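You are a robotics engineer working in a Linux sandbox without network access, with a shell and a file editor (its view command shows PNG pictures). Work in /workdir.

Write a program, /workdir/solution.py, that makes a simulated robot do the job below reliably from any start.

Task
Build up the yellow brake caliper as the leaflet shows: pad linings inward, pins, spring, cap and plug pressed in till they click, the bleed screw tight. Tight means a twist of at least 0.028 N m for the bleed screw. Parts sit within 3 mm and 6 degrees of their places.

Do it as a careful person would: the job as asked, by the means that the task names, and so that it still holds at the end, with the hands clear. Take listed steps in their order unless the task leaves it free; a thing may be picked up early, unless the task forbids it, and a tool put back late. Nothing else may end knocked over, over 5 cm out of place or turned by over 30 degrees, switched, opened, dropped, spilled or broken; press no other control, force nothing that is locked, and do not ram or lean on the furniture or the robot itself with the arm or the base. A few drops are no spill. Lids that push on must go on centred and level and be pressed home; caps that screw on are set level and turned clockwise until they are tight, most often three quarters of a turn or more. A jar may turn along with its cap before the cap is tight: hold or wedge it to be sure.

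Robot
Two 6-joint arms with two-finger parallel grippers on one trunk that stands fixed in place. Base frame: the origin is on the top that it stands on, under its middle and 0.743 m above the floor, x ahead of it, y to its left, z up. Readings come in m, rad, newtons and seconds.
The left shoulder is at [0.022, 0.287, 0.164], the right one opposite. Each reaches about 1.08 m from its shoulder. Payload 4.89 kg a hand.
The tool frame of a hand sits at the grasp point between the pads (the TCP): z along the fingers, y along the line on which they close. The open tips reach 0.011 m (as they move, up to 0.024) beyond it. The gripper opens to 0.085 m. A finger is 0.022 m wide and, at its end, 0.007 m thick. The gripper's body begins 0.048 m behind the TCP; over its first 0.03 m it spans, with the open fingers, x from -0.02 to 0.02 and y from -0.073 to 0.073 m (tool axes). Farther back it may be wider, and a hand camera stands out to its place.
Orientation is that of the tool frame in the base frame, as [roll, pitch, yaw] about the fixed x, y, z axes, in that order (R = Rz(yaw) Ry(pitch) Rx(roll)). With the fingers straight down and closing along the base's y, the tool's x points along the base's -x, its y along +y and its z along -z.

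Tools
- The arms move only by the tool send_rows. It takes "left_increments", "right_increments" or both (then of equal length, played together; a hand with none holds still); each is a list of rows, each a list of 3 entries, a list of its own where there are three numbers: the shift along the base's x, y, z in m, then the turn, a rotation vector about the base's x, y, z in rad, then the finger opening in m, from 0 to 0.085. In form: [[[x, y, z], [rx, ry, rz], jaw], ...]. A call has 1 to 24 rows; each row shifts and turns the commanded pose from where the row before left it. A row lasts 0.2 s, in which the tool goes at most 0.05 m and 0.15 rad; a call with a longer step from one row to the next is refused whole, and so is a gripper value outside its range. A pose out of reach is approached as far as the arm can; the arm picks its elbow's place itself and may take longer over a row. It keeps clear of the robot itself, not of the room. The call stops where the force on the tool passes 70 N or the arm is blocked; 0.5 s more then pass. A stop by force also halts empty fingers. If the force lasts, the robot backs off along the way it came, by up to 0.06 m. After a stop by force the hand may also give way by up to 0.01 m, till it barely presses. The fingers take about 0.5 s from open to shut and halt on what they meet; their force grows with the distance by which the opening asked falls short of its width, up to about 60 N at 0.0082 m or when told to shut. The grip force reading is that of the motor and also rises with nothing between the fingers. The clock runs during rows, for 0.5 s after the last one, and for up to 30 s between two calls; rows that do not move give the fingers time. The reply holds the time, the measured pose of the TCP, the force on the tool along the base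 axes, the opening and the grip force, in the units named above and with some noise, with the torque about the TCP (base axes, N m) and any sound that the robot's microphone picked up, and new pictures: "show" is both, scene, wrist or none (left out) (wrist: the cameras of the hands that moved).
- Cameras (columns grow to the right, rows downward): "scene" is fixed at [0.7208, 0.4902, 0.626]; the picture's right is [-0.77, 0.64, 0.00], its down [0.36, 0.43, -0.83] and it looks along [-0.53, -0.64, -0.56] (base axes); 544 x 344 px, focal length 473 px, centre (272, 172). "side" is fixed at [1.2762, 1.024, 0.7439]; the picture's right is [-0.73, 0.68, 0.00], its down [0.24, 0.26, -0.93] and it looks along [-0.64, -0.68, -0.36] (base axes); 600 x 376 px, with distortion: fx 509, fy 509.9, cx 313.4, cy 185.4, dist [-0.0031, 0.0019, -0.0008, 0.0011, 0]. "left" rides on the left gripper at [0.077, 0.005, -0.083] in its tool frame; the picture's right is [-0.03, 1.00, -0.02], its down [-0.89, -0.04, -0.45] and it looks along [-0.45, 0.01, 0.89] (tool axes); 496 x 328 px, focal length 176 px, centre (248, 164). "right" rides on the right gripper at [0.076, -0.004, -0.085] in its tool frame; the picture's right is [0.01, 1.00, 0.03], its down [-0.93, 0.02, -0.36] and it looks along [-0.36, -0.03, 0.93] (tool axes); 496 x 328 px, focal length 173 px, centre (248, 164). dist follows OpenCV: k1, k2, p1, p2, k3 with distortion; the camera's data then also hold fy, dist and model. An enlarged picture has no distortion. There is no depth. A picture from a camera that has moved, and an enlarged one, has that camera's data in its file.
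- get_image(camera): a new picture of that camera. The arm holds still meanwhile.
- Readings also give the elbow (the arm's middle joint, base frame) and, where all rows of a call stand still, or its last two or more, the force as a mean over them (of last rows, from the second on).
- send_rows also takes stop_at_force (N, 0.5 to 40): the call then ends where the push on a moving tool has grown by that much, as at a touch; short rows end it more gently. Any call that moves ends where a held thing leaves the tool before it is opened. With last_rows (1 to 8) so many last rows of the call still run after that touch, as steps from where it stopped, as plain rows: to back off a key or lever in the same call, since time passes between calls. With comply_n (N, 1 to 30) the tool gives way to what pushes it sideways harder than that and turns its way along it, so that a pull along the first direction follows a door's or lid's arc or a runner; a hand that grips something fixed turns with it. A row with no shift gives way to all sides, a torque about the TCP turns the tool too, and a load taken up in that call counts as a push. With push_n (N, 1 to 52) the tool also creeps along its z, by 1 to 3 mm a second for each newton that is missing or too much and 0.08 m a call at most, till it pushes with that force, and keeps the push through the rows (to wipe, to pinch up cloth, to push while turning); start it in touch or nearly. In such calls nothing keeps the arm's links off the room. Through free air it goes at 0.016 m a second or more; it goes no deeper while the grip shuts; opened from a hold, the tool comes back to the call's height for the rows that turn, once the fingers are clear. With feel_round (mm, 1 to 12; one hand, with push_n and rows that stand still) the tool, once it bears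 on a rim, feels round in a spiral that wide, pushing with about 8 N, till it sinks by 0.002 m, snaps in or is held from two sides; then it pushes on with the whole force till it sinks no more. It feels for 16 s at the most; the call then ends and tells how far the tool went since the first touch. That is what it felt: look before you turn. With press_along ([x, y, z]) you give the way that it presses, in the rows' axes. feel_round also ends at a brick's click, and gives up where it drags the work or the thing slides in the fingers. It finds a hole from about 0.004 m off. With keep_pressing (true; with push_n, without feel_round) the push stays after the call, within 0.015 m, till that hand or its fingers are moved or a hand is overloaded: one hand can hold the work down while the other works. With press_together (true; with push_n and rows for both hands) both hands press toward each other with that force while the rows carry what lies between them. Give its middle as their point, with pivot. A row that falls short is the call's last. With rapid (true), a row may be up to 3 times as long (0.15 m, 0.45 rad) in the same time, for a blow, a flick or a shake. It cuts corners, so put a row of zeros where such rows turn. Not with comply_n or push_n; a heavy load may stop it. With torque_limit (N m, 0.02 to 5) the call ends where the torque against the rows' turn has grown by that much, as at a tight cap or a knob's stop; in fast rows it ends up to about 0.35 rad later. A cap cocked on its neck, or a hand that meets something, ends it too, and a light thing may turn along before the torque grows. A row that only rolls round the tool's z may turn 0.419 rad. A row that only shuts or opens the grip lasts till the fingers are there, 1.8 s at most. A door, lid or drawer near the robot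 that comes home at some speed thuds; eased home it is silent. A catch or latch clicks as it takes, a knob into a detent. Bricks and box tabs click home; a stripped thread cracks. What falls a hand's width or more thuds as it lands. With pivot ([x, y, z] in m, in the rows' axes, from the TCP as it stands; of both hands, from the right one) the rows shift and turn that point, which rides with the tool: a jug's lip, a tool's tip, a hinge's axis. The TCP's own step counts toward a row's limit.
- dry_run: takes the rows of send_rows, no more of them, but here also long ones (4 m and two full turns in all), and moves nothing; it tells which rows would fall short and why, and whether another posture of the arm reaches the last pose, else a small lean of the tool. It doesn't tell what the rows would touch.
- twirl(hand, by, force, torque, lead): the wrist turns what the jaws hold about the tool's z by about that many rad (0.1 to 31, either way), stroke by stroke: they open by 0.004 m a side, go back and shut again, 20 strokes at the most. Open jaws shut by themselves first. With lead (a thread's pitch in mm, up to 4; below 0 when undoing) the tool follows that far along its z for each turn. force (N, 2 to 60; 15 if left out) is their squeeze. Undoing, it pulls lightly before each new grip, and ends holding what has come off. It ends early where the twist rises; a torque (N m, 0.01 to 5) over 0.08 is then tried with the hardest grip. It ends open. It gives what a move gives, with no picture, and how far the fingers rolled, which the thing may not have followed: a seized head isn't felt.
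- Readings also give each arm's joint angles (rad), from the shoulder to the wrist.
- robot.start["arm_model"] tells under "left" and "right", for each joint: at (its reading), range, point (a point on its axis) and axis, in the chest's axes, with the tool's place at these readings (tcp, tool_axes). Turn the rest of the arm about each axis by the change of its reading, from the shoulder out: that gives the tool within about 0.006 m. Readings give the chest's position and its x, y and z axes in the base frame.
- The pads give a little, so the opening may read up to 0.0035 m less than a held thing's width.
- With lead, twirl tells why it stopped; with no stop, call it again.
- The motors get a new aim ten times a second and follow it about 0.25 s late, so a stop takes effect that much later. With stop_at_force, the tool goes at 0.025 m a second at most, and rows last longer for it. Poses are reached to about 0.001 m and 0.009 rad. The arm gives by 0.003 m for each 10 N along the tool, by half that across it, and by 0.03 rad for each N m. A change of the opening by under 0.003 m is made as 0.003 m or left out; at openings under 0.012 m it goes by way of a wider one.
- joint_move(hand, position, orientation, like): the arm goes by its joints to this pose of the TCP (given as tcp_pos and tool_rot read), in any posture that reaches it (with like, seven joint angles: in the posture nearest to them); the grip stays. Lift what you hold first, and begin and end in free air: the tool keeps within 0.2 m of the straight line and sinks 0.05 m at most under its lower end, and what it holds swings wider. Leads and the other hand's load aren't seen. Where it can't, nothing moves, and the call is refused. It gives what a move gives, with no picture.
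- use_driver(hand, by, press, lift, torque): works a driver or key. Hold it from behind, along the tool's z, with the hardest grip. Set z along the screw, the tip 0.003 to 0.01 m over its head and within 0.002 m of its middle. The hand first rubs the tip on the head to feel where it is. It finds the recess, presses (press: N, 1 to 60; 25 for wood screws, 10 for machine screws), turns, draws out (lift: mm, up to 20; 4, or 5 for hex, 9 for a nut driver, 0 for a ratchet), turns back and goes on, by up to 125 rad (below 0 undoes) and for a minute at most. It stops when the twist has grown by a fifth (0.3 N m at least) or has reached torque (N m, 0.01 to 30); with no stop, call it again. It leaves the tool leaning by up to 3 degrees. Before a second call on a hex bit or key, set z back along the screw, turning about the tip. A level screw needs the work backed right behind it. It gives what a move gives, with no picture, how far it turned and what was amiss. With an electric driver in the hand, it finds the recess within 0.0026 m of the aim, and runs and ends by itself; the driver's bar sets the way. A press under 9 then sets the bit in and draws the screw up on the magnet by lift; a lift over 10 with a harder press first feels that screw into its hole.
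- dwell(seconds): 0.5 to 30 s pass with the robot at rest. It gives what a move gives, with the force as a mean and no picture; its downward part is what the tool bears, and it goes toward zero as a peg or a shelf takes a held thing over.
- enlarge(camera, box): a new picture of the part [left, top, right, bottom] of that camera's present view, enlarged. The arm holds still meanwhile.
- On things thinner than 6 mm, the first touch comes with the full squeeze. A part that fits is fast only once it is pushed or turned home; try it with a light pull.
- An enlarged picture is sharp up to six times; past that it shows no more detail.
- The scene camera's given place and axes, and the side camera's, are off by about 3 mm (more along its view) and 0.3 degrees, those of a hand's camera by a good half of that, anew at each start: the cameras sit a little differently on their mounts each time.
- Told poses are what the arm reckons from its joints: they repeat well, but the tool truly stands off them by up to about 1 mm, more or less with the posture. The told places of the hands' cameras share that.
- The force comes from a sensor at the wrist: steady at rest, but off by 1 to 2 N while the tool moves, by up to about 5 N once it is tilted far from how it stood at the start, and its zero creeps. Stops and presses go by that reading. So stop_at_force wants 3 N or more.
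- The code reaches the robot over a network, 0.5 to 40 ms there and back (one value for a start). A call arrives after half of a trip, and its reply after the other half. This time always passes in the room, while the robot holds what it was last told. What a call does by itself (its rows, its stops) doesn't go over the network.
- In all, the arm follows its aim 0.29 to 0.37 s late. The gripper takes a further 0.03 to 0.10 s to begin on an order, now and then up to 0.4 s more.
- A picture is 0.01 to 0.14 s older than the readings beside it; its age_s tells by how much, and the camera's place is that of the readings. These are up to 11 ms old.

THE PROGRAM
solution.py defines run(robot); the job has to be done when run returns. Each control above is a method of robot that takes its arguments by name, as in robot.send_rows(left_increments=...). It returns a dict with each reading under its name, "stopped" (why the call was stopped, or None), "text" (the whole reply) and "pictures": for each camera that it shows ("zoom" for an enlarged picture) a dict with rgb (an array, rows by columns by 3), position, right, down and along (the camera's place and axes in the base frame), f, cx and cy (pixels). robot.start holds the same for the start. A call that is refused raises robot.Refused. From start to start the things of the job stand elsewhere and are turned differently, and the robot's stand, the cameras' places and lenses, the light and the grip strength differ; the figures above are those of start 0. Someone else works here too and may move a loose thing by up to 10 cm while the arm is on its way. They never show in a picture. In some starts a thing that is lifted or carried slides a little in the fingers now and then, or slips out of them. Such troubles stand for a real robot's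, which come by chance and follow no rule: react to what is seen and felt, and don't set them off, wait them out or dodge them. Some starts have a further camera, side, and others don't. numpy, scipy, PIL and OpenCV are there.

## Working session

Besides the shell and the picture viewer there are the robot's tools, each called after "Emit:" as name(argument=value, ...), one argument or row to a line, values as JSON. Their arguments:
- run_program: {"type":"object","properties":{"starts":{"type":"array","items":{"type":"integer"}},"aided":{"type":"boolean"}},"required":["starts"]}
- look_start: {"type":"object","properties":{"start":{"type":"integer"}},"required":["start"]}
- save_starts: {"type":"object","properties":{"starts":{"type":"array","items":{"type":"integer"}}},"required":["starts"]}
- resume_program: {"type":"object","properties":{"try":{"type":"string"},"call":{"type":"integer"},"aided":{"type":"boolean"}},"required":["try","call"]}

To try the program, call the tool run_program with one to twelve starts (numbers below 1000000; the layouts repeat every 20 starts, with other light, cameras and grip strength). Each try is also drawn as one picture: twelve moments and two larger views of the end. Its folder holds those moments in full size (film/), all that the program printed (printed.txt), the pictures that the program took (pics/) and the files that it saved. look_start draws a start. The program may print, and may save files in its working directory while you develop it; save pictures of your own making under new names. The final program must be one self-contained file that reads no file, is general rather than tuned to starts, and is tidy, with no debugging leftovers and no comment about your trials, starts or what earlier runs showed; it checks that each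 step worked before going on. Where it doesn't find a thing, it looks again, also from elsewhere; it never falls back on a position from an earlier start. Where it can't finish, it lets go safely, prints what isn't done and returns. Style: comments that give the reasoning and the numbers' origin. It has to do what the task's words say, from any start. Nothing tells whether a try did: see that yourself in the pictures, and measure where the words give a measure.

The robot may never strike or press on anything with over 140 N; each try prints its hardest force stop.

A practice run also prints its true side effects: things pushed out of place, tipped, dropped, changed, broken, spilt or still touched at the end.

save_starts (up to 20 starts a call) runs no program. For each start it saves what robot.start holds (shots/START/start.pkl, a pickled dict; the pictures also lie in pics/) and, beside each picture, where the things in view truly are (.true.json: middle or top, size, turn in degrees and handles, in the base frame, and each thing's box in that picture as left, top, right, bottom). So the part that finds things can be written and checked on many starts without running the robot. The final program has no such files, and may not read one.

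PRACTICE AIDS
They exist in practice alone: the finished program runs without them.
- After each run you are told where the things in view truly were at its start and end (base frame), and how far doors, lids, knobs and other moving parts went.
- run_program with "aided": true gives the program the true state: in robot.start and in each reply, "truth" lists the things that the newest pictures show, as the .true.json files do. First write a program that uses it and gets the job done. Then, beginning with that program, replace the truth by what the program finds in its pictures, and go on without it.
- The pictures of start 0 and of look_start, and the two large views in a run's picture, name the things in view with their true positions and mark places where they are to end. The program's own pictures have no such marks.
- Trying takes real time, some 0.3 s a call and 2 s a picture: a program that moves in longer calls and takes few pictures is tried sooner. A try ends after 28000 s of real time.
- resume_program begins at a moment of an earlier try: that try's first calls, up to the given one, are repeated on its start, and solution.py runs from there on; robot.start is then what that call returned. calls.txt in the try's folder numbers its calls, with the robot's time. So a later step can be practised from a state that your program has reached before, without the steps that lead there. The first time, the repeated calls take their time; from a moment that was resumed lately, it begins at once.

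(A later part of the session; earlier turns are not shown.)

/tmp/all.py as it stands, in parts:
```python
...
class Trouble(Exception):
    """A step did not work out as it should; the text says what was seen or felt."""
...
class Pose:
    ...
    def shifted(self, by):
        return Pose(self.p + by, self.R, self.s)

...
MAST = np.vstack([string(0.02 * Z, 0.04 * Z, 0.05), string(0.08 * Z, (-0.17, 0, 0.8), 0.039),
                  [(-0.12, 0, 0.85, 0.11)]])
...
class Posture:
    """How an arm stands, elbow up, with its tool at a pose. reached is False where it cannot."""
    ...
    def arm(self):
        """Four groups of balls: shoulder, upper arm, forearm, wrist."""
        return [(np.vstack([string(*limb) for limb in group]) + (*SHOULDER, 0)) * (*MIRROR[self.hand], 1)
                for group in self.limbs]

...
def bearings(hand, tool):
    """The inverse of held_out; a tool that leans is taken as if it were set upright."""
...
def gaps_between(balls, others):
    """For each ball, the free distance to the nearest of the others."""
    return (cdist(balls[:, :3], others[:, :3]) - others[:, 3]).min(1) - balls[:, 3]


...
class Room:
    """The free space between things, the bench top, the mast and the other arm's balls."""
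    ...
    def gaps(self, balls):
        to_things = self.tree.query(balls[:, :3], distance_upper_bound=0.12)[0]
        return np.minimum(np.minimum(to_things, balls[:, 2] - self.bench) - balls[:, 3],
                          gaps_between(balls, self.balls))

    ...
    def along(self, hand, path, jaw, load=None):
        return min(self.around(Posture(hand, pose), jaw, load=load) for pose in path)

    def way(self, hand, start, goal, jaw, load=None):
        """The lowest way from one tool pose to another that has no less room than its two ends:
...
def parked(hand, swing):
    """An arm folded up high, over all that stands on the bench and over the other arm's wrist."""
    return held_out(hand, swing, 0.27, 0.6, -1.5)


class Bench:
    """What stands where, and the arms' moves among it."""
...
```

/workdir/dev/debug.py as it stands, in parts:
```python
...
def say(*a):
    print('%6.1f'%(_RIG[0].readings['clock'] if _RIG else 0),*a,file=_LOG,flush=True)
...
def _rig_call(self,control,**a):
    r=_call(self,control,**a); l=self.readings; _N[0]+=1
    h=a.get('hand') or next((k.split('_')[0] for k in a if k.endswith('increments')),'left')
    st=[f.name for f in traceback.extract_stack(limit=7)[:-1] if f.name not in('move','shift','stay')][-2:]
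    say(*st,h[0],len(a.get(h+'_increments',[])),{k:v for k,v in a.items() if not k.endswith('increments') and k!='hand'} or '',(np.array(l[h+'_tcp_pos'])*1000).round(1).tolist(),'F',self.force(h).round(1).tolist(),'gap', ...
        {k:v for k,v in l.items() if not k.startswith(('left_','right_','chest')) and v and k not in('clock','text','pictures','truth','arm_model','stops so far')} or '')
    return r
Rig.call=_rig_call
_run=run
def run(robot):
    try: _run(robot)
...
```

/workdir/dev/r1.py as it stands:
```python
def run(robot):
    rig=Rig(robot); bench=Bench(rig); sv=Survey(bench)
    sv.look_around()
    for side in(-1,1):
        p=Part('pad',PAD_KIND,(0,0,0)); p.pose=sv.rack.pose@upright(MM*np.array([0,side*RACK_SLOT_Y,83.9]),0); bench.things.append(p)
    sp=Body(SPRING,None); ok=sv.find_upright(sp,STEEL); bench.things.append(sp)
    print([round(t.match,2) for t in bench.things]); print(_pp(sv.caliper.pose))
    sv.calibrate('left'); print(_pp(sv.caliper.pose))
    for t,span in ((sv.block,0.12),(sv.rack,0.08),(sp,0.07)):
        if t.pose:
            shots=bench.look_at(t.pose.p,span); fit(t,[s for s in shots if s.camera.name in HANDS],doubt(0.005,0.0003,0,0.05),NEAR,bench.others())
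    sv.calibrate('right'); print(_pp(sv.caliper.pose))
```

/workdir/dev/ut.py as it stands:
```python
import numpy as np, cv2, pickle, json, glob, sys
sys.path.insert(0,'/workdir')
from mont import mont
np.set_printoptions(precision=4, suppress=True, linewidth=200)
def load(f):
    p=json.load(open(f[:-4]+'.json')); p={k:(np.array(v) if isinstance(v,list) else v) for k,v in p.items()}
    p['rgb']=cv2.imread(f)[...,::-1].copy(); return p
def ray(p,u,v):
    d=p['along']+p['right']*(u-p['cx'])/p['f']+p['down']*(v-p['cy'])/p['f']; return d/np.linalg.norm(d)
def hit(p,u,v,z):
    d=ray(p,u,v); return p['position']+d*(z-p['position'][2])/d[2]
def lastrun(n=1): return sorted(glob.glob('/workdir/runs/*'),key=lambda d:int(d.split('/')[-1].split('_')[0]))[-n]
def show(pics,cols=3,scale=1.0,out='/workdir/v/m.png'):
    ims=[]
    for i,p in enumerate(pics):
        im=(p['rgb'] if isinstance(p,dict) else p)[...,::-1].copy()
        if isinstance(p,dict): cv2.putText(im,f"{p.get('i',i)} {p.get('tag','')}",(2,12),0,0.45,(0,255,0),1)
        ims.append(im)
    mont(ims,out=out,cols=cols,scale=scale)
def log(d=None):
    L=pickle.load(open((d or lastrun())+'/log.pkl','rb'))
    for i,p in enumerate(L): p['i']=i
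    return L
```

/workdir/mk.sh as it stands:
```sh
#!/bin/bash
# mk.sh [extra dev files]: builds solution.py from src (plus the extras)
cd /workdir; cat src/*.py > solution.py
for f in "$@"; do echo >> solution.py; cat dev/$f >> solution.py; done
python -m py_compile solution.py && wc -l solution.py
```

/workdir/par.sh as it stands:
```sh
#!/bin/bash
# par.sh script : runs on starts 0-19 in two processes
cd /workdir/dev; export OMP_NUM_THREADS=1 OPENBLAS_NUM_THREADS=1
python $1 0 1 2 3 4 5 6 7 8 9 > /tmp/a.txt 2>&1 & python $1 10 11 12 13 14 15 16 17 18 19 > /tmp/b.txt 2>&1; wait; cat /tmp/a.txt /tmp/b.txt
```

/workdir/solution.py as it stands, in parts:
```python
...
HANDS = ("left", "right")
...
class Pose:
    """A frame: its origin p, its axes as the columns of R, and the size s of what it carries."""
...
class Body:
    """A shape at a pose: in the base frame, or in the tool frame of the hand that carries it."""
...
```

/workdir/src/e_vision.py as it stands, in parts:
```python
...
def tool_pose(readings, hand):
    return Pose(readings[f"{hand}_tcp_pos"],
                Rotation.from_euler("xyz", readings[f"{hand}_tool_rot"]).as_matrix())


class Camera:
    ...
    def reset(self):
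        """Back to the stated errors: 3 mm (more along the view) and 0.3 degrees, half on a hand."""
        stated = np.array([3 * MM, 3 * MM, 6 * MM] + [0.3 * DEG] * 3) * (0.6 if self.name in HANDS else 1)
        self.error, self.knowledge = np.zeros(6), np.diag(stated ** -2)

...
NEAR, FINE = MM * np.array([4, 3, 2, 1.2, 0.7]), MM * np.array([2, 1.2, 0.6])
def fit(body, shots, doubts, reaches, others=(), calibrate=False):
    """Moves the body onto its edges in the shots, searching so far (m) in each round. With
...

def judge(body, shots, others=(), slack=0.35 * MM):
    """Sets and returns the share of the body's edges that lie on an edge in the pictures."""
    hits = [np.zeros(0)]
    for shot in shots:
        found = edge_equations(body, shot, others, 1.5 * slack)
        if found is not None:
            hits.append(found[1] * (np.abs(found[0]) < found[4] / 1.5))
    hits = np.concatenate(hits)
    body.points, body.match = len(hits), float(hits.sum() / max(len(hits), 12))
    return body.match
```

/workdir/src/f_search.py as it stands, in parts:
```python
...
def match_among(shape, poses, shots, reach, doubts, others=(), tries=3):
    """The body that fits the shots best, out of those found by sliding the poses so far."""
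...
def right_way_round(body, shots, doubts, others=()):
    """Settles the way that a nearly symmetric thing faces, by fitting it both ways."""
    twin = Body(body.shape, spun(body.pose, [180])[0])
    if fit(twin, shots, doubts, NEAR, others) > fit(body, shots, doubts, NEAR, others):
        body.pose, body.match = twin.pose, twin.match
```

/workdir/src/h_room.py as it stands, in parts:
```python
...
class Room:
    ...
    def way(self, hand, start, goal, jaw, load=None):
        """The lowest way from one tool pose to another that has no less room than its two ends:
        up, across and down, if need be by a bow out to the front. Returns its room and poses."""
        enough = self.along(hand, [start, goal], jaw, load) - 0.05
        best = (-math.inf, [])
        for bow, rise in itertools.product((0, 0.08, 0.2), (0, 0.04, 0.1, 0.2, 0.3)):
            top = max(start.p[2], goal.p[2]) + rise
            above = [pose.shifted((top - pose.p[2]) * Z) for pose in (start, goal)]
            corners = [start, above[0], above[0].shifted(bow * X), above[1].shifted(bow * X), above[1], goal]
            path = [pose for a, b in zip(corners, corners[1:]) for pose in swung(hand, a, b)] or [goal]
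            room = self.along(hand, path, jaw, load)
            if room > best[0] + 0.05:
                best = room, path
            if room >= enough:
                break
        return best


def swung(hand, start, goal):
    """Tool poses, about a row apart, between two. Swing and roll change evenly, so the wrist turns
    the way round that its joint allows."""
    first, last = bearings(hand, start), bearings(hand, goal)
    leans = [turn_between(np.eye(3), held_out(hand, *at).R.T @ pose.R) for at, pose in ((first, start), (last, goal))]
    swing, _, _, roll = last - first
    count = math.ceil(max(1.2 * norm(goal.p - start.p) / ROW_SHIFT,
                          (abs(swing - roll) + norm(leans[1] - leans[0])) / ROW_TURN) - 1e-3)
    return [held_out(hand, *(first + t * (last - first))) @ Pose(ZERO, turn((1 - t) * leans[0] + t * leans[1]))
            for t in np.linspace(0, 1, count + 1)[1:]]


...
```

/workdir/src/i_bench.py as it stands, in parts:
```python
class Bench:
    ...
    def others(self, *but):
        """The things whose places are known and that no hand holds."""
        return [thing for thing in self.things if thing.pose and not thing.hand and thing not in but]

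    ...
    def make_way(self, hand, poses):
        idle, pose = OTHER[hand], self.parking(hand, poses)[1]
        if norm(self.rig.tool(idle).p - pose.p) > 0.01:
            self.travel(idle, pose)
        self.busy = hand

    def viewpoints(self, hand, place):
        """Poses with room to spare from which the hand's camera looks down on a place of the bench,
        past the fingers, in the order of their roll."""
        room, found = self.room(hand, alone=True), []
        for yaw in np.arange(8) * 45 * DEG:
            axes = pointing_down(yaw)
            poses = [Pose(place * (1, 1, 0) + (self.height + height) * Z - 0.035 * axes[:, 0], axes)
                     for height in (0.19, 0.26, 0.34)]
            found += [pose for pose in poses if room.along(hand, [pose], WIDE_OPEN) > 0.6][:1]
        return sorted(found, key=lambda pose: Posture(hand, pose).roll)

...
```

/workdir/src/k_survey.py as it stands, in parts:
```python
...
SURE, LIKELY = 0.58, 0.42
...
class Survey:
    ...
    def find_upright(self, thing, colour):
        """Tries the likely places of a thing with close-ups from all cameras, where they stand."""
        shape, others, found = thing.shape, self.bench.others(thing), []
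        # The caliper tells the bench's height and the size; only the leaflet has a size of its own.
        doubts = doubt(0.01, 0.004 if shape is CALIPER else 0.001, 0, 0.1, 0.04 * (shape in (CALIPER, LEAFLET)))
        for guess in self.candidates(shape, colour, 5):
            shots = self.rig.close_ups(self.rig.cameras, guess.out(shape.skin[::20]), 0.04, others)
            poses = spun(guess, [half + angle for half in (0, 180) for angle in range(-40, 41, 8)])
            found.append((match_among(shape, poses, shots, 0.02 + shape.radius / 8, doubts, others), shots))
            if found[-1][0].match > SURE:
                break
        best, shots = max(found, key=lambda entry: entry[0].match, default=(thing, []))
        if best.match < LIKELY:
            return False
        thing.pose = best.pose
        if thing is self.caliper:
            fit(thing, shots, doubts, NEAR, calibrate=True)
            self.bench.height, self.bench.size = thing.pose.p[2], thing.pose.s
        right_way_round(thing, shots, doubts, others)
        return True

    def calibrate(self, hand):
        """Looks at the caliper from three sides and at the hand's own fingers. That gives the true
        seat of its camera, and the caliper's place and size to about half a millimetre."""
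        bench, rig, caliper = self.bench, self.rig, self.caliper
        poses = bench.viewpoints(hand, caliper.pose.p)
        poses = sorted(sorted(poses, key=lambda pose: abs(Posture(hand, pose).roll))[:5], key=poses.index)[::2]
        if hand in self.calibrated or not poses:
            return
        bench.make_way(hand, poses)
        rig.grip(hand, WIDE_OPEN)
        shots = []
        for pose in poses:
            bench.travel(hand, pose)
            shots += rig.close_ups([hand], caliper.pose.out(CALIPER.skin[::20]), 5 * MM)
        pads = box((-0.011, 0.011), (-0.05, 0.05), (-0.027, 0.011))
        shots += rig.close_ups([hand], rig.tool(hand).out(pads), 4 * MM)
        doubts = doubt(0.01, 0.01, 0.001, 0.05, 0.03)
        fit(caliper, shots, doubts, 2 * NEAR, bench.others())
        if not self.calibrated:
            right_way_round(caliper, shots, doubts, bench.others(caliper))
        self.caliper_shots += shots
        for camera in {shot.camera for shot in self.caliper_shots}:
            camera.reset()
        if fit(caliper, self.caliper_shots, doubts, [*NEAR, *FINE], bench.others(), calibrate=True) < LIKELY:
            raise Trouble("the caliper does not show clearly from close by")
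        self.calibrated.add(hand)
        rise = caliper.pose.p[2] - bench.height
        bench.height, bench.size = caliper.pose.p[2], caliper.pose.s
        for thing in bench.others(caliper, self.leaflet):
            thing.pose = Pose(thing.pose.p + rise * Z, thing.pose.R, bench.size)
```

Emit:
run_program(
  starts=[40,41,42,43],
)

```text
start 40: the program ran to its end; ended at 29 s after 383 calls; force stops 0; side effects: none; picture: runs/021_start40/film.png
truly, at the start (base frame, m): caliper pad middle [0.265, -0.225, 0.045], turned -86.0 degrees; caliper pad middle [0.201, -0.229, 0.045], turned -86.0 degrees; pad pin middle [0.221, 0.107, 0.028], turned 101.0 degrees; pad pin middle [0.213, 0.152, 0.028], turned 101.0 degrees; pad spring middle [0.107, -0.208, 0.01], turned 99.0 degrees; bleed screw middle [0.157, 0.188, 0.02], turned -94.0 degrees; dust cap middle [0.242, 0.215, 0.023], turned 117.0 degrees; inlet plug middle [0.149, 0.234, 0.018], turned -12.0 degrees; small parts block middle [0.203, 0.174, 0.013], turned 101.0 degrees
truly, at the end (base frame, m): caliper pad middle [0.265, -0.225, 0.045], turned -86.0 degrees; caliper pad middle [0.201, -0.229, 0.045], turned -86.0 degrees; pad pin middle [0.221, 0.107, 0.028], turned 101.0 degrees; pad pin middle [0.213, 0.152, 0.028], turned 101.0 degrees; pad spring middle [0.107, -0.208, 0.01], turned 99.0 degrees; bleed screw middle [0.157, 0.188, 0.02], turned -94.0 degrees; dust cap middle [0.242, 0.215, 0.023], turned 117.0 degrees; inlet plug middle [0.149, 0.234, 0.018], turned -12.0 degrees; small parts block middle [0.203, 0.174, 0.013], turned 101.0 degrees; leaflet middle [-0.175, -0.058, 0.133], turned 88.0 degrees; pad rack middle [0.233, -0.227, 0.011], turned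 94.0 degrees
0.009 0 [18, 37, 48, 48, 48, 37, 18]
0.009 10 [9, 31, 42, 44, 42, 29, 7]
0.009 20 [0, 31, 44, 46, 42, 29, -2]
0.009 30 [-8, 27, 42, 44, 42, 24, -8]
0.02 0 [18, 37, 48, 48, 48, 37, 18]
0.02 10 [9, 31, 42, 44, 42, 29, 7]
0.02 20 [0, 31, 44, 46, 42, 29, -2]
0.02 30 [-8, 27, 42, 44, 42, 24, -8]
z 0.2 26 row 2 (row 2: the arm would meet the robot's body; short by 0.004 m and 0.0 rad; no clear posture reaches the last pose from here; it does with the to
z 0.3 2 row 2 (row 2: the arm would meet the robot's body; short by 0.004 m and 0.0 rad; no clear posture reaches the last pose from here; it does with the to
z 0.4 -20 row 2 (row 2: the arm would meet the robot's body; short by 0.003 m and 0.0 rad; no clear posture reaches the last pose from here; it does with the to
z 0.5 -45 row 2 (row 2: the arm would meet the robot's body; short by 0.004 m and 0.0 rad; no clear posture reaches the last pose from here; it does with the to
probe [ 69.9   0.6 105.6] F [0.0, 0.3, -0.3] T [-0.03, 0.0, 0.02] gap 0.0 51.6  
None
probe [ 50.4   0.3 108.8] F [0.0, 0.0, 0.0] T [0.02, 0.01, 0.01] gap 0.0 50.9  
None

start 41: the program ran to its end; ended at 27 s after 383 calls; force stops 5, the hardest at 108 N; side effects: bc leaflet is still touched; picture: runs/021_start41/film.png
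truly, at the start (base frame, m): caliper pad middle [0.505, -0.252, 0.044], turned 100.0 degrees; caliper pad middle [0.437, -0.264, 0.044], turned 100.0 degrees; pad pin middle [0.455, 0.154, 0.026], turned 91.0 degrees; pad pin middle [0.455, 0.203, 0.026], turned 91.0 degrees; pad spring middle [0.358, -0.312, 0.007], turned 87.0 degrees; bleed screw middle [0.404, 0.251, 0.018], turned 59.0 degrees; dust cap middle [0.471, 0.238, 0.021], turned 76.0 degrees; inlet plug middle [0.403, 0.3, 0.015], turned -172.0 degrees; pad rack middle [0.471, -0.258, 0.008], turned 100.0 degrees; small parts block middle [0.448, 0.227, 0.01], turned 91.0 degrees; leaflet middle [0.209, 0.017, 0.129], turned 96.0 degrees
truly, at the end (base frame, m): caliper pad middle [0.505, -0.252, 0.044], turned 100.0 degrees; caliper pad middle [0.437, -0.264, 0.044], turned 100.0 degrees; pad pin middle [0.455, 0.154, 0.026], turned 91.0 degrees; pad pin middle [0.455, 0.203, 0.026], turned 91.0 degrees; pad spring middle [0.358, -0.312, 0.007], turned 87.0 degrees; bleed screw middle [0.404, 0.251, 0.018], turned 59.0 degrees; dust cap middle [0.471, 0.238, 0.021], turned 76.0 degrees; inlet plug middle [0.403, 0.3, 0.015], turned -172.0 degrees; leaflet middle [0.104, 0.014, 0.153], turned 82.0 degrees
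STOP stopped in row 4 (right hand): the force on the tool passed its limit at 96 N (the readings are from after the stop); the commanded pose is now the measured one
0.009 0 [20, 37, 51, 51, 51, 37, 20]
0.009 10 [9, 31, 42, 46, 42, 31, 9]
0.009 20 [0, 31, 44, 46, 44, 31, 0]
0.009 30 [-8, 29, 42, 46, 42, 29, -8]
0.02 0 [20, 37, 51, 51, 51, 37, 20]
0.02 10 [9, 31, 42, 46, 42, 31, 9]
0.02 20 [0, 31, 44, 46, 44, 31, 0]
0.02 30 [-8, 29, 42, 46, 42, 29, -8]
z 0.2 -17 row 2 (row 2: the arm would meet the robot's body; short by 0.005 m and 0.0 rad; no clear posture reaches the last pose from here; it does with the to
z 0.3 -41 row 2 (row 2: the arm would meet the robot's body; short by 0.004 m and 0.0 rad; no clear posture reaches the last pose from here; it does with the to
z 0.4 -64 row 2 (row 2: the arm would meet the robot's body; short by 0.004 m and 0.0 rad; no clear posture reaches the last pose from here; it does with the to
z 0.5 -88 row 2 (row 2: the arm would meet the robot's body; short by 0.004 m and 0.0 rad; no clear posture reaches the last pose from here; it does with the to
STOP stopped in row 2 (right hand): the force on the tool passed its limit at 108 N (the readings are from after the stop); the commanded pose is now the measured one
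probe [117.2  -7.9 206.5] F [2.6, -1.3, 1.7] T [0.03, -0.05, 0.01] gap 0.0 0.1 STOP {'stops so far': '2, the hardest at 108 N'}
stopped in row 2 (right hand): the force on the tool changed by as much as was asked; the commanded pose now lies on the row's line, as far along as the tool got
STOP stopped in row 2 (right hand): the force on the tool passed its limit at 93 N (the readings are from after the stop); the commanded pose is now the measured one
STOP stopped in row 3 (right hand): the force on the tool passed its limit at 86 N (the readings are from after the stop); the commanded pose is now the measured one
probe [106.2  -5.6 211.2] F [2.7, -1.4, 2.1] T [0.11, -0.01, -0.01] gap 0.0 0.0 STOP {'stops so far': '4, the hardest at 108 N'}
stopped in row 2 (right hand): the force on the tool changed by as much as was asked; the commanded pose now lies on the row's line, as far along as the tool got
STOP stopped in row 3 (right hand): the force on the tool passed its limit at 86 N (the readings are from after the stop); the commanded pose is now the measured one

start 42: the program ran to its end; ended at 19 s after 383 calls; force stops 5, the hardest at 99 N; side effects: bc leaflet is still touched; picture: runs/021_start42/film.png
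truly, at the start (base frame, m): caliper pad middle [0.452, -0.355, 0.044], turned 127.0 degrees; caliper pad middle [0.399, -0.395, 0.044], turned 127.0 degrees; pad pin middle [0.564, 0.041, 0.026], turned 125.0 degrees; pad pin middle [0.537, 0.08, 0.026], turned 125.0 degrees; pad spring middle [0.376, -0.259, 0.008], turned 113.0 degrees; bleed screw middle [0.47, 0.092, 0.019], turned 55.0 degrees; dust cap middle [0.506, 0.131, 0.021], turned 46.0 degrees; inlet plug middle [0.443, 0.131, 0.016], turned 153.0 degrees; small parts block middle [0.519, 0.097, 0.011], turned 125.0 degrees; leaflet middle [0.175, -0.053, 0.12], turned 88.0 degrees; pad rack middle [0.426, -0.375, 0.009], turned 127.0 degrees
truly, at the end (base frame, m): caliper pad middle [0.452, -0.355, 0.044], turned 127.0 degrees; caliper pad middle [0.399, -0.395, 0.044], turned 127.0 degrees; pad pin middle [0.564, 0.041, 0.026], turned 125.0 degrees; pad pin middle [0.537, 0.08, 0.026], turned 125.0 degrees; pad spring middle [0.376, -0.259, 0.008], turned 113.0 degrees; bleed screw middle [0.47, 0.092, 0.019], turned 55.0 degrees; dust cap middle [0.506, 0.131, 0.021], turned 46.0 degrees; inlet plug middle [0.443, 0.131, 0.016], turned 153.0 degrees; leaflet middle [0.104, -0.028, 0.139], turned 93.0 degrees
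STOP stopped in row 4 (right hand): the force on the tool passed its limit at 98 N (the readings are from after the stop); the commanded pose is now the measured one
0.009 0 [18, 31, 48, 51, 51, 40, 18]
0.009 10 [7, 27, 42, 46, 42, 31, 9]
0.009 20 [-2, 27, 42, 46, 44, 31, 0]
0.009 30 [-11, 24, 42, 46, 42, 31, -8]
0.02 0 [18, 31, 48, 51, 51, 40, 18]
0.02 10 [7, 27, 42, 46, 42, 31, 9]
0.02 20 [-2, 27, 42, 46, 44, 31, 0]
0.02 30 [-11, 24, 42, 46, 42, 31, -8]
z 0.2 -15 row 2 (row 2: the arm would meet the robot's body; short by 0.004 m and 0.0 rad; no clear posture reaches the last pose from here; it does with the to
z 0.3 -39 row 2 (row 2: the arm would meet the robot's body; short by 0.004 m and 0.0 rad; no clear posture reaches the last pose from here; it does with the to
z 0.4 -63 row 2 (row 2: the arm would meet the robot's body; short by 0.004 m and 0.0 rad; no clear posture reaches the last pose from here; it does with the to
z 0.5 -87 row 2 (row 2: the arm would meet the robot's body; short by 0.004 m and 0.0 rad; no clear posture reaches the last pose from here; it does with the to
STOP stopped in row 2 (right hand): the force on the tool passed its limit at 87 N (the readings are from after the stop); the commanded pose is now the measured one
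probe [115.3  -8.  206.6] F [1.5, -0.4, 1.7] T [0.06, 0.0, 0.01] gap 0.0 50.3 STOP {'stops so far': '2, the hardest at 98 N'}
stopped in row 2 (right hand): the force on the tool changed by as much as was asked; the commanded pose now lies on the row's line, as far along as the tool got
STOP stopped in row 2 (right hand): the force on the tool passed its limit at 83 N (the readings are from after the stop); the commanded pose is now the measured one
STOP stopped in row 3 (right hand): the force on the tool passed its limit at 99 N (the readings are from after the stop); the commanded pose is now the measured one
probe [ 93.9  -5.1 212.2] F [1.0, 0.4, 1.2] T [0.02, 0.01, 0.01] gap 0.0 50.3 STOP {'stops so far': '4, the hardest at 99 N'}
stopped in row 2 (right hand): the force on the tool changed by as much as was asked; the commanded pose now lies on the row's line, as far along as the tool got
STOP stopped in row 2 (right hand): the force on the tool passed its limit at 84 N (the readings are from after the stop); the commanded pose is now the measured one

start 43: the program ran to its end; ended at 28 s after 383 calls; force stops 0; side effects: none; picture: runs/021_start43/film.png
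truly, at the start (base frame, m): caliper pad middle [0.066, 0.225, 0.047], turned -52.0 degrees; caliper pad middle [0.12, 0.266, 0.047], turned -52.0 degrees; pad pin middle [0.129, -0.152, 0.029], turned -78.0 degrees; pad pin middle [0.139, -0.2, 0.029], turned -78.0 degrees; pad spring middle [0.265, 0.158, 0.01], turned -86.0 degrees; bleed screw middle [0.198, -0.237, 0.021], turned -24.0 degrees; dust cap middle [0.107, -0.25, 0.024], turned -46.0 degrees; inlet plug middle [0.208, -0.285, 0.018], turned -5.0 degrees; leaflet middle [0.494, 0.128, 0.13], turned -103.0 degrees; pad rack middle [0.093, 0.245, 0.012], turned -52.0 degrees
truly, at the end (base frame, m): caliper pad middle [0.066, 0.225, 0.047], turned -52.0 degrees; caliper pad middle [0.12, 0.266, 0.047], turned -52.0 degrees; pad pin middle [0.129, -0.152, 0.029], turned -78.0 degrees; pad pin middle [0.139, -0.2, 0.029], turned -78.0 degrees; pad spring middle [0.265, 0.158, 0.01], turned -86.0 degrees; bleed screw middle [0.198, -0.237, 0.021], turned -24.0 degrees; dust cap middle [0.107, -0.25, 0.024], turned -46.0 degrees; inlet plug middle [0.208, -0.285, 0.018], turned -5.0 degrees; small parts block middle [0.15, -0.223, 0.013], turned -78.0 degrees; pad rack middle [0.093, 0.245, 0.012], turned -52.0 degrees; leaflet middle [0.494, 0.128, 0.13], turned -103.0 degrees
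0.009 0 [18, 35, 48, 48, 48, 40, 18]
0.009 10 [9, 31, 44, 46, 44, 31, 9]
0.009 20 [0, 31, 44, 46, 44, 31, 0]
0.009 30 [-8, 27, 42, 46, 42, 27, -8]
0.02 0 [18, 35, 48, 48, 48, 40, 18]
0.02 10 [9, 31, 44, 46, 44, 31, 9]
0.02 20 [0, 31, 44, 46, 44, 31, 0]
0.02 30 [-8, 27, 42, 46, 42, 27, -8]
z 0.2 26 row 2 (row 2: the arm would meet the robot's body; short by 0.004 m and 0.0 rad; no clear posture reaches the last pose from here; it does with the to
z 0.3 2 row 2 (row 2: the arm would meet the robot's body; short by 0.004 m and 0.0 rad; no clear posture reaches the last pose from here; it does with the to
z 0.4 -20 row 2 (row 2: the arm would meet the robot's body; short by 0.003 m and 0.0 rad; no clear posture reaches the last pose from here; it does with the to
z 0.5 -45 row 2 (row 2: the arm would meet the robot's body; short by 0.004 m and 0.0 rad; no clear posture reaches the last pose from here; it does with the to
probe [ 69.7  -0.1 105.1] F [-1.1, -0.7, 0.2] T [0.09, -0.16, 0.01] gap 0.0 66.1  
None
probe [ 50.4   0.3 115.3] F [-0.6, -0.3, 0.9] T [0.05, -0.08, 0.01] gap 0.0 65.9  {'right hand out of reach, approached as far as the arm can': "row 11 (row 11: the arm would meet the robot's body; short by 0.004 m and 0.0 rad)"}
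None
```

```bash
cd /workdir && chmod +x mk.sh && ./mk.sh r1.py debug.py && tail -5 solution.py
```

```text
1338 solution.py
    try: _run(robot)
    except Exception: 
        say(traceback.format_exc()); print(traceback.format_exc()[-600:])
    pickle.dump((_SHOTS,_FITS),open('log.pkl','wb'))
    print('real %.0f s, cpu %.0f, %d calls, %d pictures'%(time.time()-_T0,time.process_time(),_N[0],len(_SHOTS)))
```

Emit:
run_program(
  starts=[41,43],
)

```text
start 41: the program ran to its end; ended at 77 s after 102 calls; force stops 0; side effects: none; picture: runs/022_start41/film.png
truly, at the start (base frame, m): caliper pad middle [0.505, -0.252, 0.044], turned 100.0 degrees; caliper pad middle [0.437, -0.264, 0.044], turned 100.0 degrees; pad pin middle [0.455, 0.154, 0.026], turned 91.0 degrees; pad pin middle [0.455, 0.203, 0.026], turned 91.0 degrees; pad spring middle [0.358, -0.312, 0.007], turned 87.0 degrees; bleed screw middle [0.404, 0.251, 0.018], turned 59.0 degrees; dust cap middle [0.471, 0.238, 0.021], turned 76.0 degrees; inlet plug middle [0.403, 0.3, 0.015], turned -172.0 degrees; pad rack middle [0.471, -0.258, 0.008], turned 100.0 degrees; small parts block middle [0.448, 0.227, 0.01], turned 91.0 degrees; leaflet middle [0.209, 0.017, 0.129], turned 96.0 degrees
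truly, at the end (base frame, m): caliper pad middle [0.505, -0.252, 0.044], turned 100.0 degrees; caliper pad middle [0.437, -0.264, 0.044], turned 100.0 degrees; pad pin middle [0.455, 0.154, 0.026], turned 91.0 degrees; pad pin middle [0.455, 0.203, 0.026], turned 91.0 degrees; pad spring middle [0.358, -0.312, 0.007], turned 87.0 degrees; bleed screw middle [0.404, 0.251, 0.018], turned 59.0 degrees; dust cap middle [0.471, 0.238, 0.021], turned 76.0 degrees; inlet plug middle [0.403, 0.3, 0.015], turned -172.0 degrees; pad rack middle [0.471, -0.258, 0.008], turned 100.0 degrees; leaflet middle [0.209, 0.017, 0.129], turned 96.0 degrees; brake cleaner can middle [0.115, -0.602, 0.099], turned 105.0 degrees
[0.66, 0.71, 0.68, 0.62, 0.0, 0.0, 0.83]
[501.0, -52.1, -5.9] [-0.0, 0.0, 96.8] s1.028
[501.7, -51.8, -8.2] [-0.0, -0.0, 96.9] s1.037
ile "solution.py", line 1334, in run
    try: _run(robot)
         ~~~~^^^^^^^
  File "solution.py", line 1295, in run
    sv.calibrate('right'); print(_pp(sv.caliper.pose))
    ~~~~~~~~~~~~^^^^^^^^^
  File "solution.py", line 1259, in calibrate
    bench.make_way(hand, poses)
    ~~~~~~~~~~~~~~^^^^^^^^^^^^^
  File "solution.py", line 1034, in make_way
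    self.travel(idle, pose)
    ~~~~~~~~~~~^^^^^^^^^^^^
  File "solution.py", line 1008, in travel
    raise Trouble(f"the {hand} arm has no free way to {goal.p.round(3)}")
<run_path>.Trouble: the left arm has no free way to [0.102 0.121 0.6  ]

real 97 s, cpu 26, 17 calls, 82 pictures

start 43: the program ran to its end; ended at 99 s after 117 calls; force stops 0; side effects: none; picture: runs/022_start43/film.png
truly, at the start (base frame, m): caliper pad middle [0.066, 0.225, 0.047], turned -52.0 degrees; caliper pad middle [0.12, 0.266, 0.047], turned -52.0 degrees; pad pin middle [0.129, -0.152, 0.029], turned -78.0 degrees; pad pin middle [0.139, -0.2, 0.029], turned -78.0 degrees; pad spring middle [0.265, 0.158, 0.01], turned -86.0 degrees; bleed screw middle [0.198, -0.237, 0.021], turned -24.0 degrees; dust cap middle [0.107, -0.25, 0.024], turned -46.0 degrees; inlet plug middle [0.208, -0.285, 0.018], turned -5.0 degrees; leaflet middle [0.494, 0.128, 0.13], turned -103.0 degrees; pad rack middle [0.093, 0.245, 0.012], turned -52.0 degrees
truly, at the end (base frame, m): caliper pad middle [0.066, 0.225, 0.047], turned -52.0 degrees; caliper pad middle [0.12, 0.266, 0.047], turned -52.0 degrees; pad pin middle [0.129, -0.152, 0.029], turned -78.0 degrees; pad pin middle [0.139, -0.2, 0.029], turned -78.0 degrees; pad spring middle [0.265, 0.158, 0.01], turned -86.0 degrees; bleed screw middle [0.198, -0.237, 0.021], turned -24.0 degrees; dust cap middle [0.107, -0.25, 0.024], turned -46.0 degrees; inlet plug middle [0.208, -0.285, 0.018], turned -5.0 degrees; pad rack middle [0.093, 0.245, 0.012], turned -52.0 degrees; small parts block middle [0.15, -0.223, 0.013], turned -78.0 degrees; leaflet middle [0.494, 0.128, 0.13], turned -103.0 degrees
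[0.68, 0.77, 0.61, 0.61, 0.0, 0.0, 0.78]
[134.8, 49.9, -7.8] [-0.0, -0.0, -85.1] s1.026
[133.1, 50.3, -2.7] [0.0, -0.1, -85.1] s1.022
[133.5, 50.2, -4.6] [0.1, -0.1, -85.1] s1.028
real 114 s, cpu 26, 24 calls, 85 pictures
```

```bash
cd /workdir && grep -v match_among runs/022_start41/trace.txt | cut -c1-220 | head -50; grep -c match_among runs/022_start41/trace.txt; grep "calibrate CAL\|way_round CAL" runs/022_start43/trace.txt | cut -c1-200; awk '{print $3}' runs/022_start43/calls.txt | sort | uniq -c; head -5 runs/022_start43/calls.txt
```

```text
   3.3 run look_around l 13  [418.0, 162.6, 499.9] F [-0.3, 0.2, 0.0] gap 85.3 0.1 {"left joints allow a turn about the tool's z of": [1.571, -4.538]}
   6.2 run look_around r 11  [478.8, -283.3, 500.8] F [-0.2, -0.6, 0.1] gap 85.3 0.2 {"right joints allow a turn about the tool's z of": [4.538, -1.571]}
   8.9 run look_around l 10  [417.9, 162.4, 499.6] F [0.1, 0.4, -0.5] gap 85.3 0.1 {"left joints allow a turn about the tool's z of": [0.175, -5.76]}
  11.6 run look_around r 10  [479.2, -282.9, 499.8] F [-0.5, -0.4, 0.9] gap 85.3 0.1 {"right joints allow a turn about the tool's z of": [5.76, -0.175]}
  22.7 run look_around l 7  [304.2, 199.7, 500.1] F [0.5, 0.3, 0.2] gap 85.3 0.0 {"left joints allow a turn about the tool's z of": [1.047, -5.061]}
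  24.7 run look_around r 7  [358.5, -284.0, 499.7] F [0.3, -0.8, 0.4] gap 85.3 0.0 {"right joints allow a turn about the tool's z of": [5.061, -1.047]}
  28.4 run look_around l 15  [304.2, 199.9, 500.0] F [0.2, 0.6, -0.2] gap 85.3 0.2 {"left joints allow a turn about the tool's z of": [2.967, -2.967]}
  32.1 run look_around r 15  [358.7, -284.1, 499.3] F [-0.2, -0.7, 0.0] gap 85.3 0.0 {"right joints allow a turn about the tool's z of": [2.967, -2.967]}
  32.1  fit#30 find_upright CALIPER [501.0, -52.1, -5.9] [-0.0, 0.0, 96.8] s1.028 d[0.1, -0.9, -1.2] m0.66 n7263 ['sc34', 'ri35', 'le36', 'si37']
  32.1  fit#31 right_way_round CALIPER [501.0, -52.1, -5.9] [0.0, 0.0, -83.2] s1.028 d[0.0, -0.0, -0.0] m0.58 n7360 ['sc34', 'ri35', 'le36', 'si37']
  32.1  fit#32 right_way_round CALIPER [501.0, -52.1, -5.9] [-0.0, 0.0, 96.8] s1.028 d[0.0, -0.0, -0.0] m0.66 n7265 ['sc34', 'ri35', 'le36', 'si37']
  32.1  fit#36 right_way_round LEAFLET [208.0, 18.7, -2.9] [0.0, 0.0, -83.7] s1.101 d[-2.4, 1.3, 2.2] m0.43 n2366 ['sc54', 'ri55', 'le56', 'si57']
  32.1  fit#37 right_way_round LEAFLET [210.2, 17.3, -4.8] [0.0, 0.0, 96.2] s1.091 d[-0.2, -0.0, 0.3] m0.71 n2008 ['sc54', 'ri55', 'le56', 'si57']
  32.1  fit#41 right_way_round BLOCK [447.7, 227.1, -6.1] [-0.0, 0.0, -89.0] s1.028 d[0.0, 0.0, -0.0] m0.55 n2940 ['sc58', 'ri59', 'le60', 'si61']
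  32.1  fit#42 right_way_round BLOCK [447.6, 227.1, -6.1] [-0.0, 0.0, 90.9] s1.028 d[0.0, 0.0, -0.0] m0.68 n2933 ['sc58', 'ri59', 'le60', 'si61']
  32.1  fit#46 right_way_round RACK [470.4, -258.4, -6.0] [0.0, 0.0, 100.1] s1.028 d[-0.0, 0.0, 0.0] m0.62 n2272 ['sc62', 'ri63', 'le64']
  32.1  fit#47 right_way_round RACK [470.4, -258.4, -5.9] [0.0, -0.0, -79.9] s1.028 d[-0.0, 0.0, 0.0] m0.62 n2270 ['sc62', 'ri63', 'le64']
  32.1  fit#51 right_way_round SPRING [357.0, -312.1, -6.3] [-0.0, 0.0, -92.8] s1.028 d[0.0, 0.0, 0.0] m0.83 n2190 ['sc65', 'ri66', 'le67', 'si68']
  32.1  fit#52 right_way_round SPRING [357.0, -312.0, -6.3] [0.0, 0.0, 87.2] s1.028 d[0.0, 0.1, 0.0] m0.83 n2193 ['sc65', 'ri66', 'le67', 'si68']
  51.3 make_way travel r 16  [328.2, -284.2, 599.8] F [-0.1, -0.3, 0.3] gap 85.3 0.1 {"right joints allow a turn about the tool's z of": [4.538, -1.571]}
  52.1 calibrate grip l 1  [304.2, 199.9, 500.0] F [0.3, 0.6, -0.3] gap 85.3 0.1 {"left joints allow a turn about the tool's z of": [2.967, -2.967]}
  57.6 calibrate travel l 24  [476.1, -77.2, 215.7] F [-0.3, 0.6, 0.7] gap 85.3 0.1 {"left joints allow a turn about the tool's z of": [1.222, -4.712]}
  58.7 calibrate travel l 2  [475.7, -76.8, 184.9] F [-0.6, 0.3, -0.5] gap 85.3 0.0 {"left joints allow a turn about the tool's z of": [1.222, -4.712]}
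  62.2 calibrate travel l 14  [525.9, -76.9, 183.3] F [0.0, 0.0, 0.0] gap 85.3 0.1 {"left joints allow a turn about the tool's z of": [2.793, -3.142]}
  65.7 calibrate travel l 14  [526.1, -27.3, 184.4] F [-0.3, 0.0, -0.2] gap 85.3 0.1 {"left joints allow a turn about the tool's z of": [4.363, -1.571]}
  65.7  fit#53 calibrate CALIPER [501.7, -51.7, -10.8] [-0.0, -0.0, 96.8] s1.049 d[0.8, 0.4, -4.9] m0.75 n5225 ['le69', 'le70', 'le71', 'le72']
  65.7  fit#54 right_way_round CALIPER [501.7, -51.7, -11.0] [-0.0, -0.0, -83.2] s1.049 d[-0.0, -0.0, -0.1] m0.66 n5261 ['le69', 'le70', 'le71', 'le72']
  65.7  fit#55 right_way_round CALIPER [501.7, -51.7, -11.0] [-0.0, 0.0, 96.8] s1.049 d[0.0, -0.0, -0.1] m0.75 n5241 ['le69', 'le70', 'le71', 'le72']
  65.7  fit#56 calibrate CALIPER [501.7, -51.8, -8.2] [-0.0, -0.0, 96.9] s1.037 d[-0.0, -0.1, 2.7] m0.75 n5304 ['le69', 'le70', 'le71', 'le72']
  70.3 look_at travel l 11  [471.9, 251.9, 182.2] F [-0.4, 0.3, 0.6] gap 85.3 0.1 {"left joints allow a turn about the tool's z of": [3.84, -2.094]}
  70.3  fit#57 run BLOCK [448.3, 227.1, -8.3] [-0.0, 0.0, 91.0] s1.037 d[0.7, 0.1, 0.1] m0.71 n422 ['le74']
  74.9 look_at travel l 18  [495.8, -233.4, 181.4] F [0.2, 0.7, 0.1] gap 85.3 0.0 {"left joints allow a turn about the tool's z of": [4.538, -1.396]}
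  74.9  fit#58 run RACK [471.6, -258.2, -8.3] [0.0, -0.0, -79.9] s1.037 d[1.3, 0.2, -0.0] m0.84 n449 ['le77']
  77.0 look_at travel l 6  [381.3, -287.9, 181.8] F [-0.2, 0.1, 0.2] gap 85.3 0.0 {"left joints allow a turn about the tool's z of": [4.712, -1.222]}
  77.0  fit#59 run SPRING [358.1, -311.8, -8.5] [-0.0, 0.0, -92.7] s1.037 d[1.1, 0.3, 0.1] m0.87 n430 ['le80']
  77.0 Traceback (most recent call last):
  File "solution.py", line 1334, in run
    try: _run(robot)
         ~~~~^^^^^^^
  File "solution.py", line 1295, in run
    sv.calibrate('right'); print(_pp(sv.caliper.pose))
    ~~~~~~~~~~~~^^^^^^^^^
  File "solution.py", line 1259, in calibrate
    bench.make_way(hand, poses)
    ~~~~~~~~~~~~~~^^^^^^^^^^^^^
  File "solution.py", line 1034, in make_way
    self.travel(idle, pose)
    ~~~~~~~~~~~^^^^^^^^^^^^
  File "solution.py", line 1008, in travel
    raise Trouble(f"the {hand} arm has no free way to {goal.p.round(3)}")
42
  31.9  fit#31 right_way_round CALIPER [134.8, 49.9, -7.7] [-0.0, -0.0, 94.9] s1.026 d[-0.0, -0.0, 0.0] m0.62 n6099 ['sc34', 'ri35', 'le36', 'si37']
  31.9  fit#32 right_way_round CALIPER [134.8, 49.9, -7.8] [-0.0, -0.0, -85.1] s1.026 d[-0.0, -0.0, 0.0] m0.68 n6022 ['sc34', 'ri35', 'le36', 'si37']
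  64.6  fit#53 calibrate CALIPER [134.2, 51.6, 8.0] [0.0, -0.0, -85.1] s0.976 d[-0.6, 1.6, 15.7] m0.44 n5087 ['le68', 'le69', 'le70', 'le71']
  64.6  fit#54 right_way_round CALIPER [134.2, 51.6, 8.1] [-0.0, 0.0, 95.0] s0.976 d[0.0, 0.0, 0.1] m0.41 n5030 ['le68', 'le69', 'le70', 'le71']
  64.6  fit#55 right_way_round CALIPER [134.2, 51.6, 8.1] [0.0, -0.0, -85.1] s0.976 d[0.0, 0.0, 0.1] m0.44 n5104 ['le68', 'le69', 'le70', 'le71']
  64.6  fit#56 calibrate CALIPER [133.1, 50.3, -2.7] [0.0, -0.1, -85.1] s1.022 d[-1.1, -1.2, -10.8] m0.68 n4852 ['le68', 'le69', 'le70', 'le71']
  98.7  fit#60 calibrate CALIPER [132.5, 51.0, 7.3] [0.1, -0.1, -85.1] s0.981 d[-0.6, 0.7, 10.0] m0.52 n4861 ['ri81', 'ri82', 'ri83', 'ri84']
  98.7  fit#61 calibrate CALIPER [133.5, 50.2, -4.6] [0.1, -0.1, -85.1] s1.028 d[1.0, -0.8, -11.9] m0.71 n9612 ['le68', 'le69', 'le70', 'le71', 'ri81', 'ri82', 'ri83', 'ri84']
    117 s
1 3.5 s send_rows
2 6.4 s send_rows
3 6.4 s get_image
4 6.4 s get_image
5 9.1 s send_rows
```

```bash
cd /workdir && python - <<'E'
p='src/k_survey.py'; s=open(p).read()
s=s.replace('''            found.append((match_among(shape, poses, shots, 0.02 + shape.radius / 8, doubts, others), shots))
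            if found[-1][0].match > SURE:
                break
''','''            body = match_among(shape, poses, shots, 0.02 + shape.radius / 8, doubts, others)
            if thing is self.caliper and calibrated_fit(body, shots, doubts, [*2 * NEAR, *NEAR]) < LIKELY:
                for camera in self.rig.cameras.values():
                    camera.reset()
            found.append((body, shots))
            if body.match > (LIKELY if thing is self.caliper else SURE):
                break
''').replace('''            fit(thing, shots, doubts, NEAR, calibrate=True)
''','')
a=s.index("        poses = bench.viewpoints(hand, caliper.pose.p)"); b=s.index("        bench.make_way(hand, poses)")
s=s[:a]+'''        if hand in self.calibrated:
            return
        # A sideways step gives the depth, a half turn the camera's own offset.
        poses = [pose for roll, aside in ((-1.5, 0.09), (-1.5, -0.09), (1.5, 0.09))
                 for pose in sorted(bench.viewpoints(hand, caliper.pose.p, aside),
                                    key=lambda pose: abs(Posture(hand, pose).roll - roll) + 10 * pose.p[2])[:1]]
'''+s[b:]
s=s.replace('''        fit(caliper, shots, doubts, 2 * NEAR, bench.others())
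        if not self.calibrated:
            right_way_round(caliper, shots, doubts, bench.others(caliper))
        self.caliper_shots += shots
        for camera in {shot.camera for shot in self.caliper_shots}:
            camera.reset()
        if fit(caliper, self.caliper_shots, doubts, [*NEAR, *FINE], bench.others(), calibrate=True) < LIKELY:
            raise Trouble("the caliper does not show clearly from close by")
''','''        self.caliper_shots += shots
        calibrated_fit(caliper, self.caliper_shots, doubts, [*2 * NEAR, *NEAR], bench.others())
        if judge(caliper, shots, bench.others()) < LIKELY:
            raise Trouble("the caliper does not show clearly from close by")
''').replace('''            self.bench.height, self.bench.size = thing.pose.p[2], thing.pose.s
''','''            self.bench.height, self.bench.size, self.caliper_shots = thing.pose.p[2], thing.pose.s, shots
''')
open(p,'w').write(s)
p='src/e_vision.py'; s=open(p).read()
s=s.replace('''def judge(body''','''def calibrated_fit(body, shots, doubts, reaches, others=()):
    """A fit that solves the mounting errors of the shots' cameras afresh."""
    for shot in shots:
        shot.camera.reset()
    return fit(body, shots, doubts, reaches, others, calibrate=True)


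def judge(body''')
open(p,'w').write(s)
p='src/i_bench.py'; s=open(p).read()
s=s.replace("def viewpoints(self, hand, place):","def viewpoints(self, hand, place, aside=0.0):").replace("- 0.035 * axes[:, 0], axes)","+ axes @ (-0.035, aside, 0), axes)")
open(p,'w').write(s)
p='dev/debug.py'; s=open(p).read()
s=s.replace("and v and k not in","and v and 'joints allow' not in k and k not in").replace("_run=run\n",'''_way=Room.way
def _room_way(self,hand,start,goal,jaw,load=None):
    r=_way(self,hand,start,goal,jaw,load); say(' way',hand,bearings(hand,start).round(2),bearings(hand,goal).round(2),'room %.2f top %.2f n %d'%(r[0],max(p.p[2] for p in r[1]),len(r[1]))); return r
Room.way=_room_way
class _Spy:
    def __init__(s,r): s._r=r
    def __getattr__(s,k): return getattr(s._r,k)
    def dry_run(s,**a):
        r=s._r.dry_run(**a); b=[v for k,v in r.items() if 'fall short' in k]
        if b: say(' DRY',b[0][:400])
        return r
_run=run
''').replace("try: _run(robot)","try: _run(_Spy(robot))")
open(p,'w').write(s)
E
./mk.sh r1.py debug.py; tail -3 runs/022_start41/calls.txt
```

```text
1357 solution.py
100 77.1 s enlarge
101 77.1 s enlarge
102 77.1 s enlarge
```

```bash
cd /workdir && git add -A src dev mk.sh par.sh >/dev/null 2>&1; git commit -qm "rig, room, bench, survey" ; ls src; wc -l solution.py; cd dev && python - <<'E'
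from lib import *
SH,FI=pickle.load(open('/workdir/runs/022_start41/log.pkl','rb'))
class FR:
    def __init__(s,st): s.st=st
    def tool(s,h): return tool_pose(s.st,h)
b=Bench(FR(SH[-1]['read'])); f=FI[-1]
b.things=[Body(globals()[n],Pose(*p)) for n,p,h in f['others']]; b.height=-0.008
print([bearings(h,b.rig.tool(h)).round(2) for h in HANDS])
room=b.room('left'); goal=parked('left',0.97)
print(room.along('left',[b.rig.tool('left')],0.085),room.along('left',[goal],0.085))
r,path=room.way('left',b.rig.tool('left'),goal,0.085); print(r,[round(room.along('left',[p],0.085),1) for p in path])
P=Posture('left',goal)
for g in P.arm[1:]: print(room.gaps(g).min(), gaps_between(g,MAST).min())
E
```

```text
a_head.py
b_shape.py
c_models.py
d_arm.py
e_vision.py
f_search.py
g_rig.py
h_room.py
i_bench.py
j_parts.py
k_survey.py
1357 solution.py
[array([0.97, 0.77, 0.18, 1.76]), array([ 0.01,  0.27,  0.6 , -1.5 ])]
1.0 1.0
-9.0 [1.0, 1.0, np.float64(0.5), np.float64(-1.1), np.float64(-2.3), np.float64(-2.8), -9.0, -9.0, -9.0, -9.0, -9.0, -9.0, -9.0, -9.0, -9.0, -9.0, -9.0, -9.0, -9.0, -9.0, -9.0, -9.0, -9.0, 1.0, 1.0, 1.0, 1.0, 1.0, 1.0, 1.0, 1.0, 1.0, 1.0, 1.0, 1.0, 1.0, 1.0]
0.08063661887059838 0.22602350445708963
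0.10286888268941145 0.10286888268941145
0.09205581714817156 0.09205581714817156bash: git: command not found
```

```bash
cd /workdir && python - <<'E'
p='src/h_room.py'; s=open(p).read()
a=s.index('        """The lowest way from'); b=s.index("def swung(")
s=s[:a]+'''        """The way from one tool pose to another that has the most room for the least detour: up,
        across and down, if need be by a bow out to the front. Returns its room and its poses."""
        at_ends = self.along(hand, [start, goal], jaw, load)
        best_worth, best = -math.inf, None
        for bow, rise in sorted(itertools.product((0, 0.08, 0.2), (0, 0.04, 0.1, 0.16, 0.24, 0.32)), key=sum):
            if best_worth > at_ends + 1 - bow - rise:
                break
            level = min(start.p[2], goal.p[2]) + rise
            first, last = (pose.shifted(max(0, level - pose.p[2]) * Z) for pose in (start, goal))
            corners = [first, first.shifted(bow * X), last.shifted(bow * X), last]
            across = [pose for a, b in zip(corners, corners[1:]) for pose in swung(hand, a, b)] or [last]
            up, down = swung(hand, start, first), swung(hand, last, goal)
            room_across = self.along(hand, across, jaw, load)
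            room = min(room_across, self.along(hand, up + down + [start], jaw, load))
            if room + room_across - bow - rise > best_worth:
                best_worth, best = room + room_across - bow - rise, (room - min(0, at_ends), up + across + down)
        return best


'''+s[b:]
open(p,'w').write(s)
E
./mk.sh r1.py debug.py
```

```text
1359 solution.py
```

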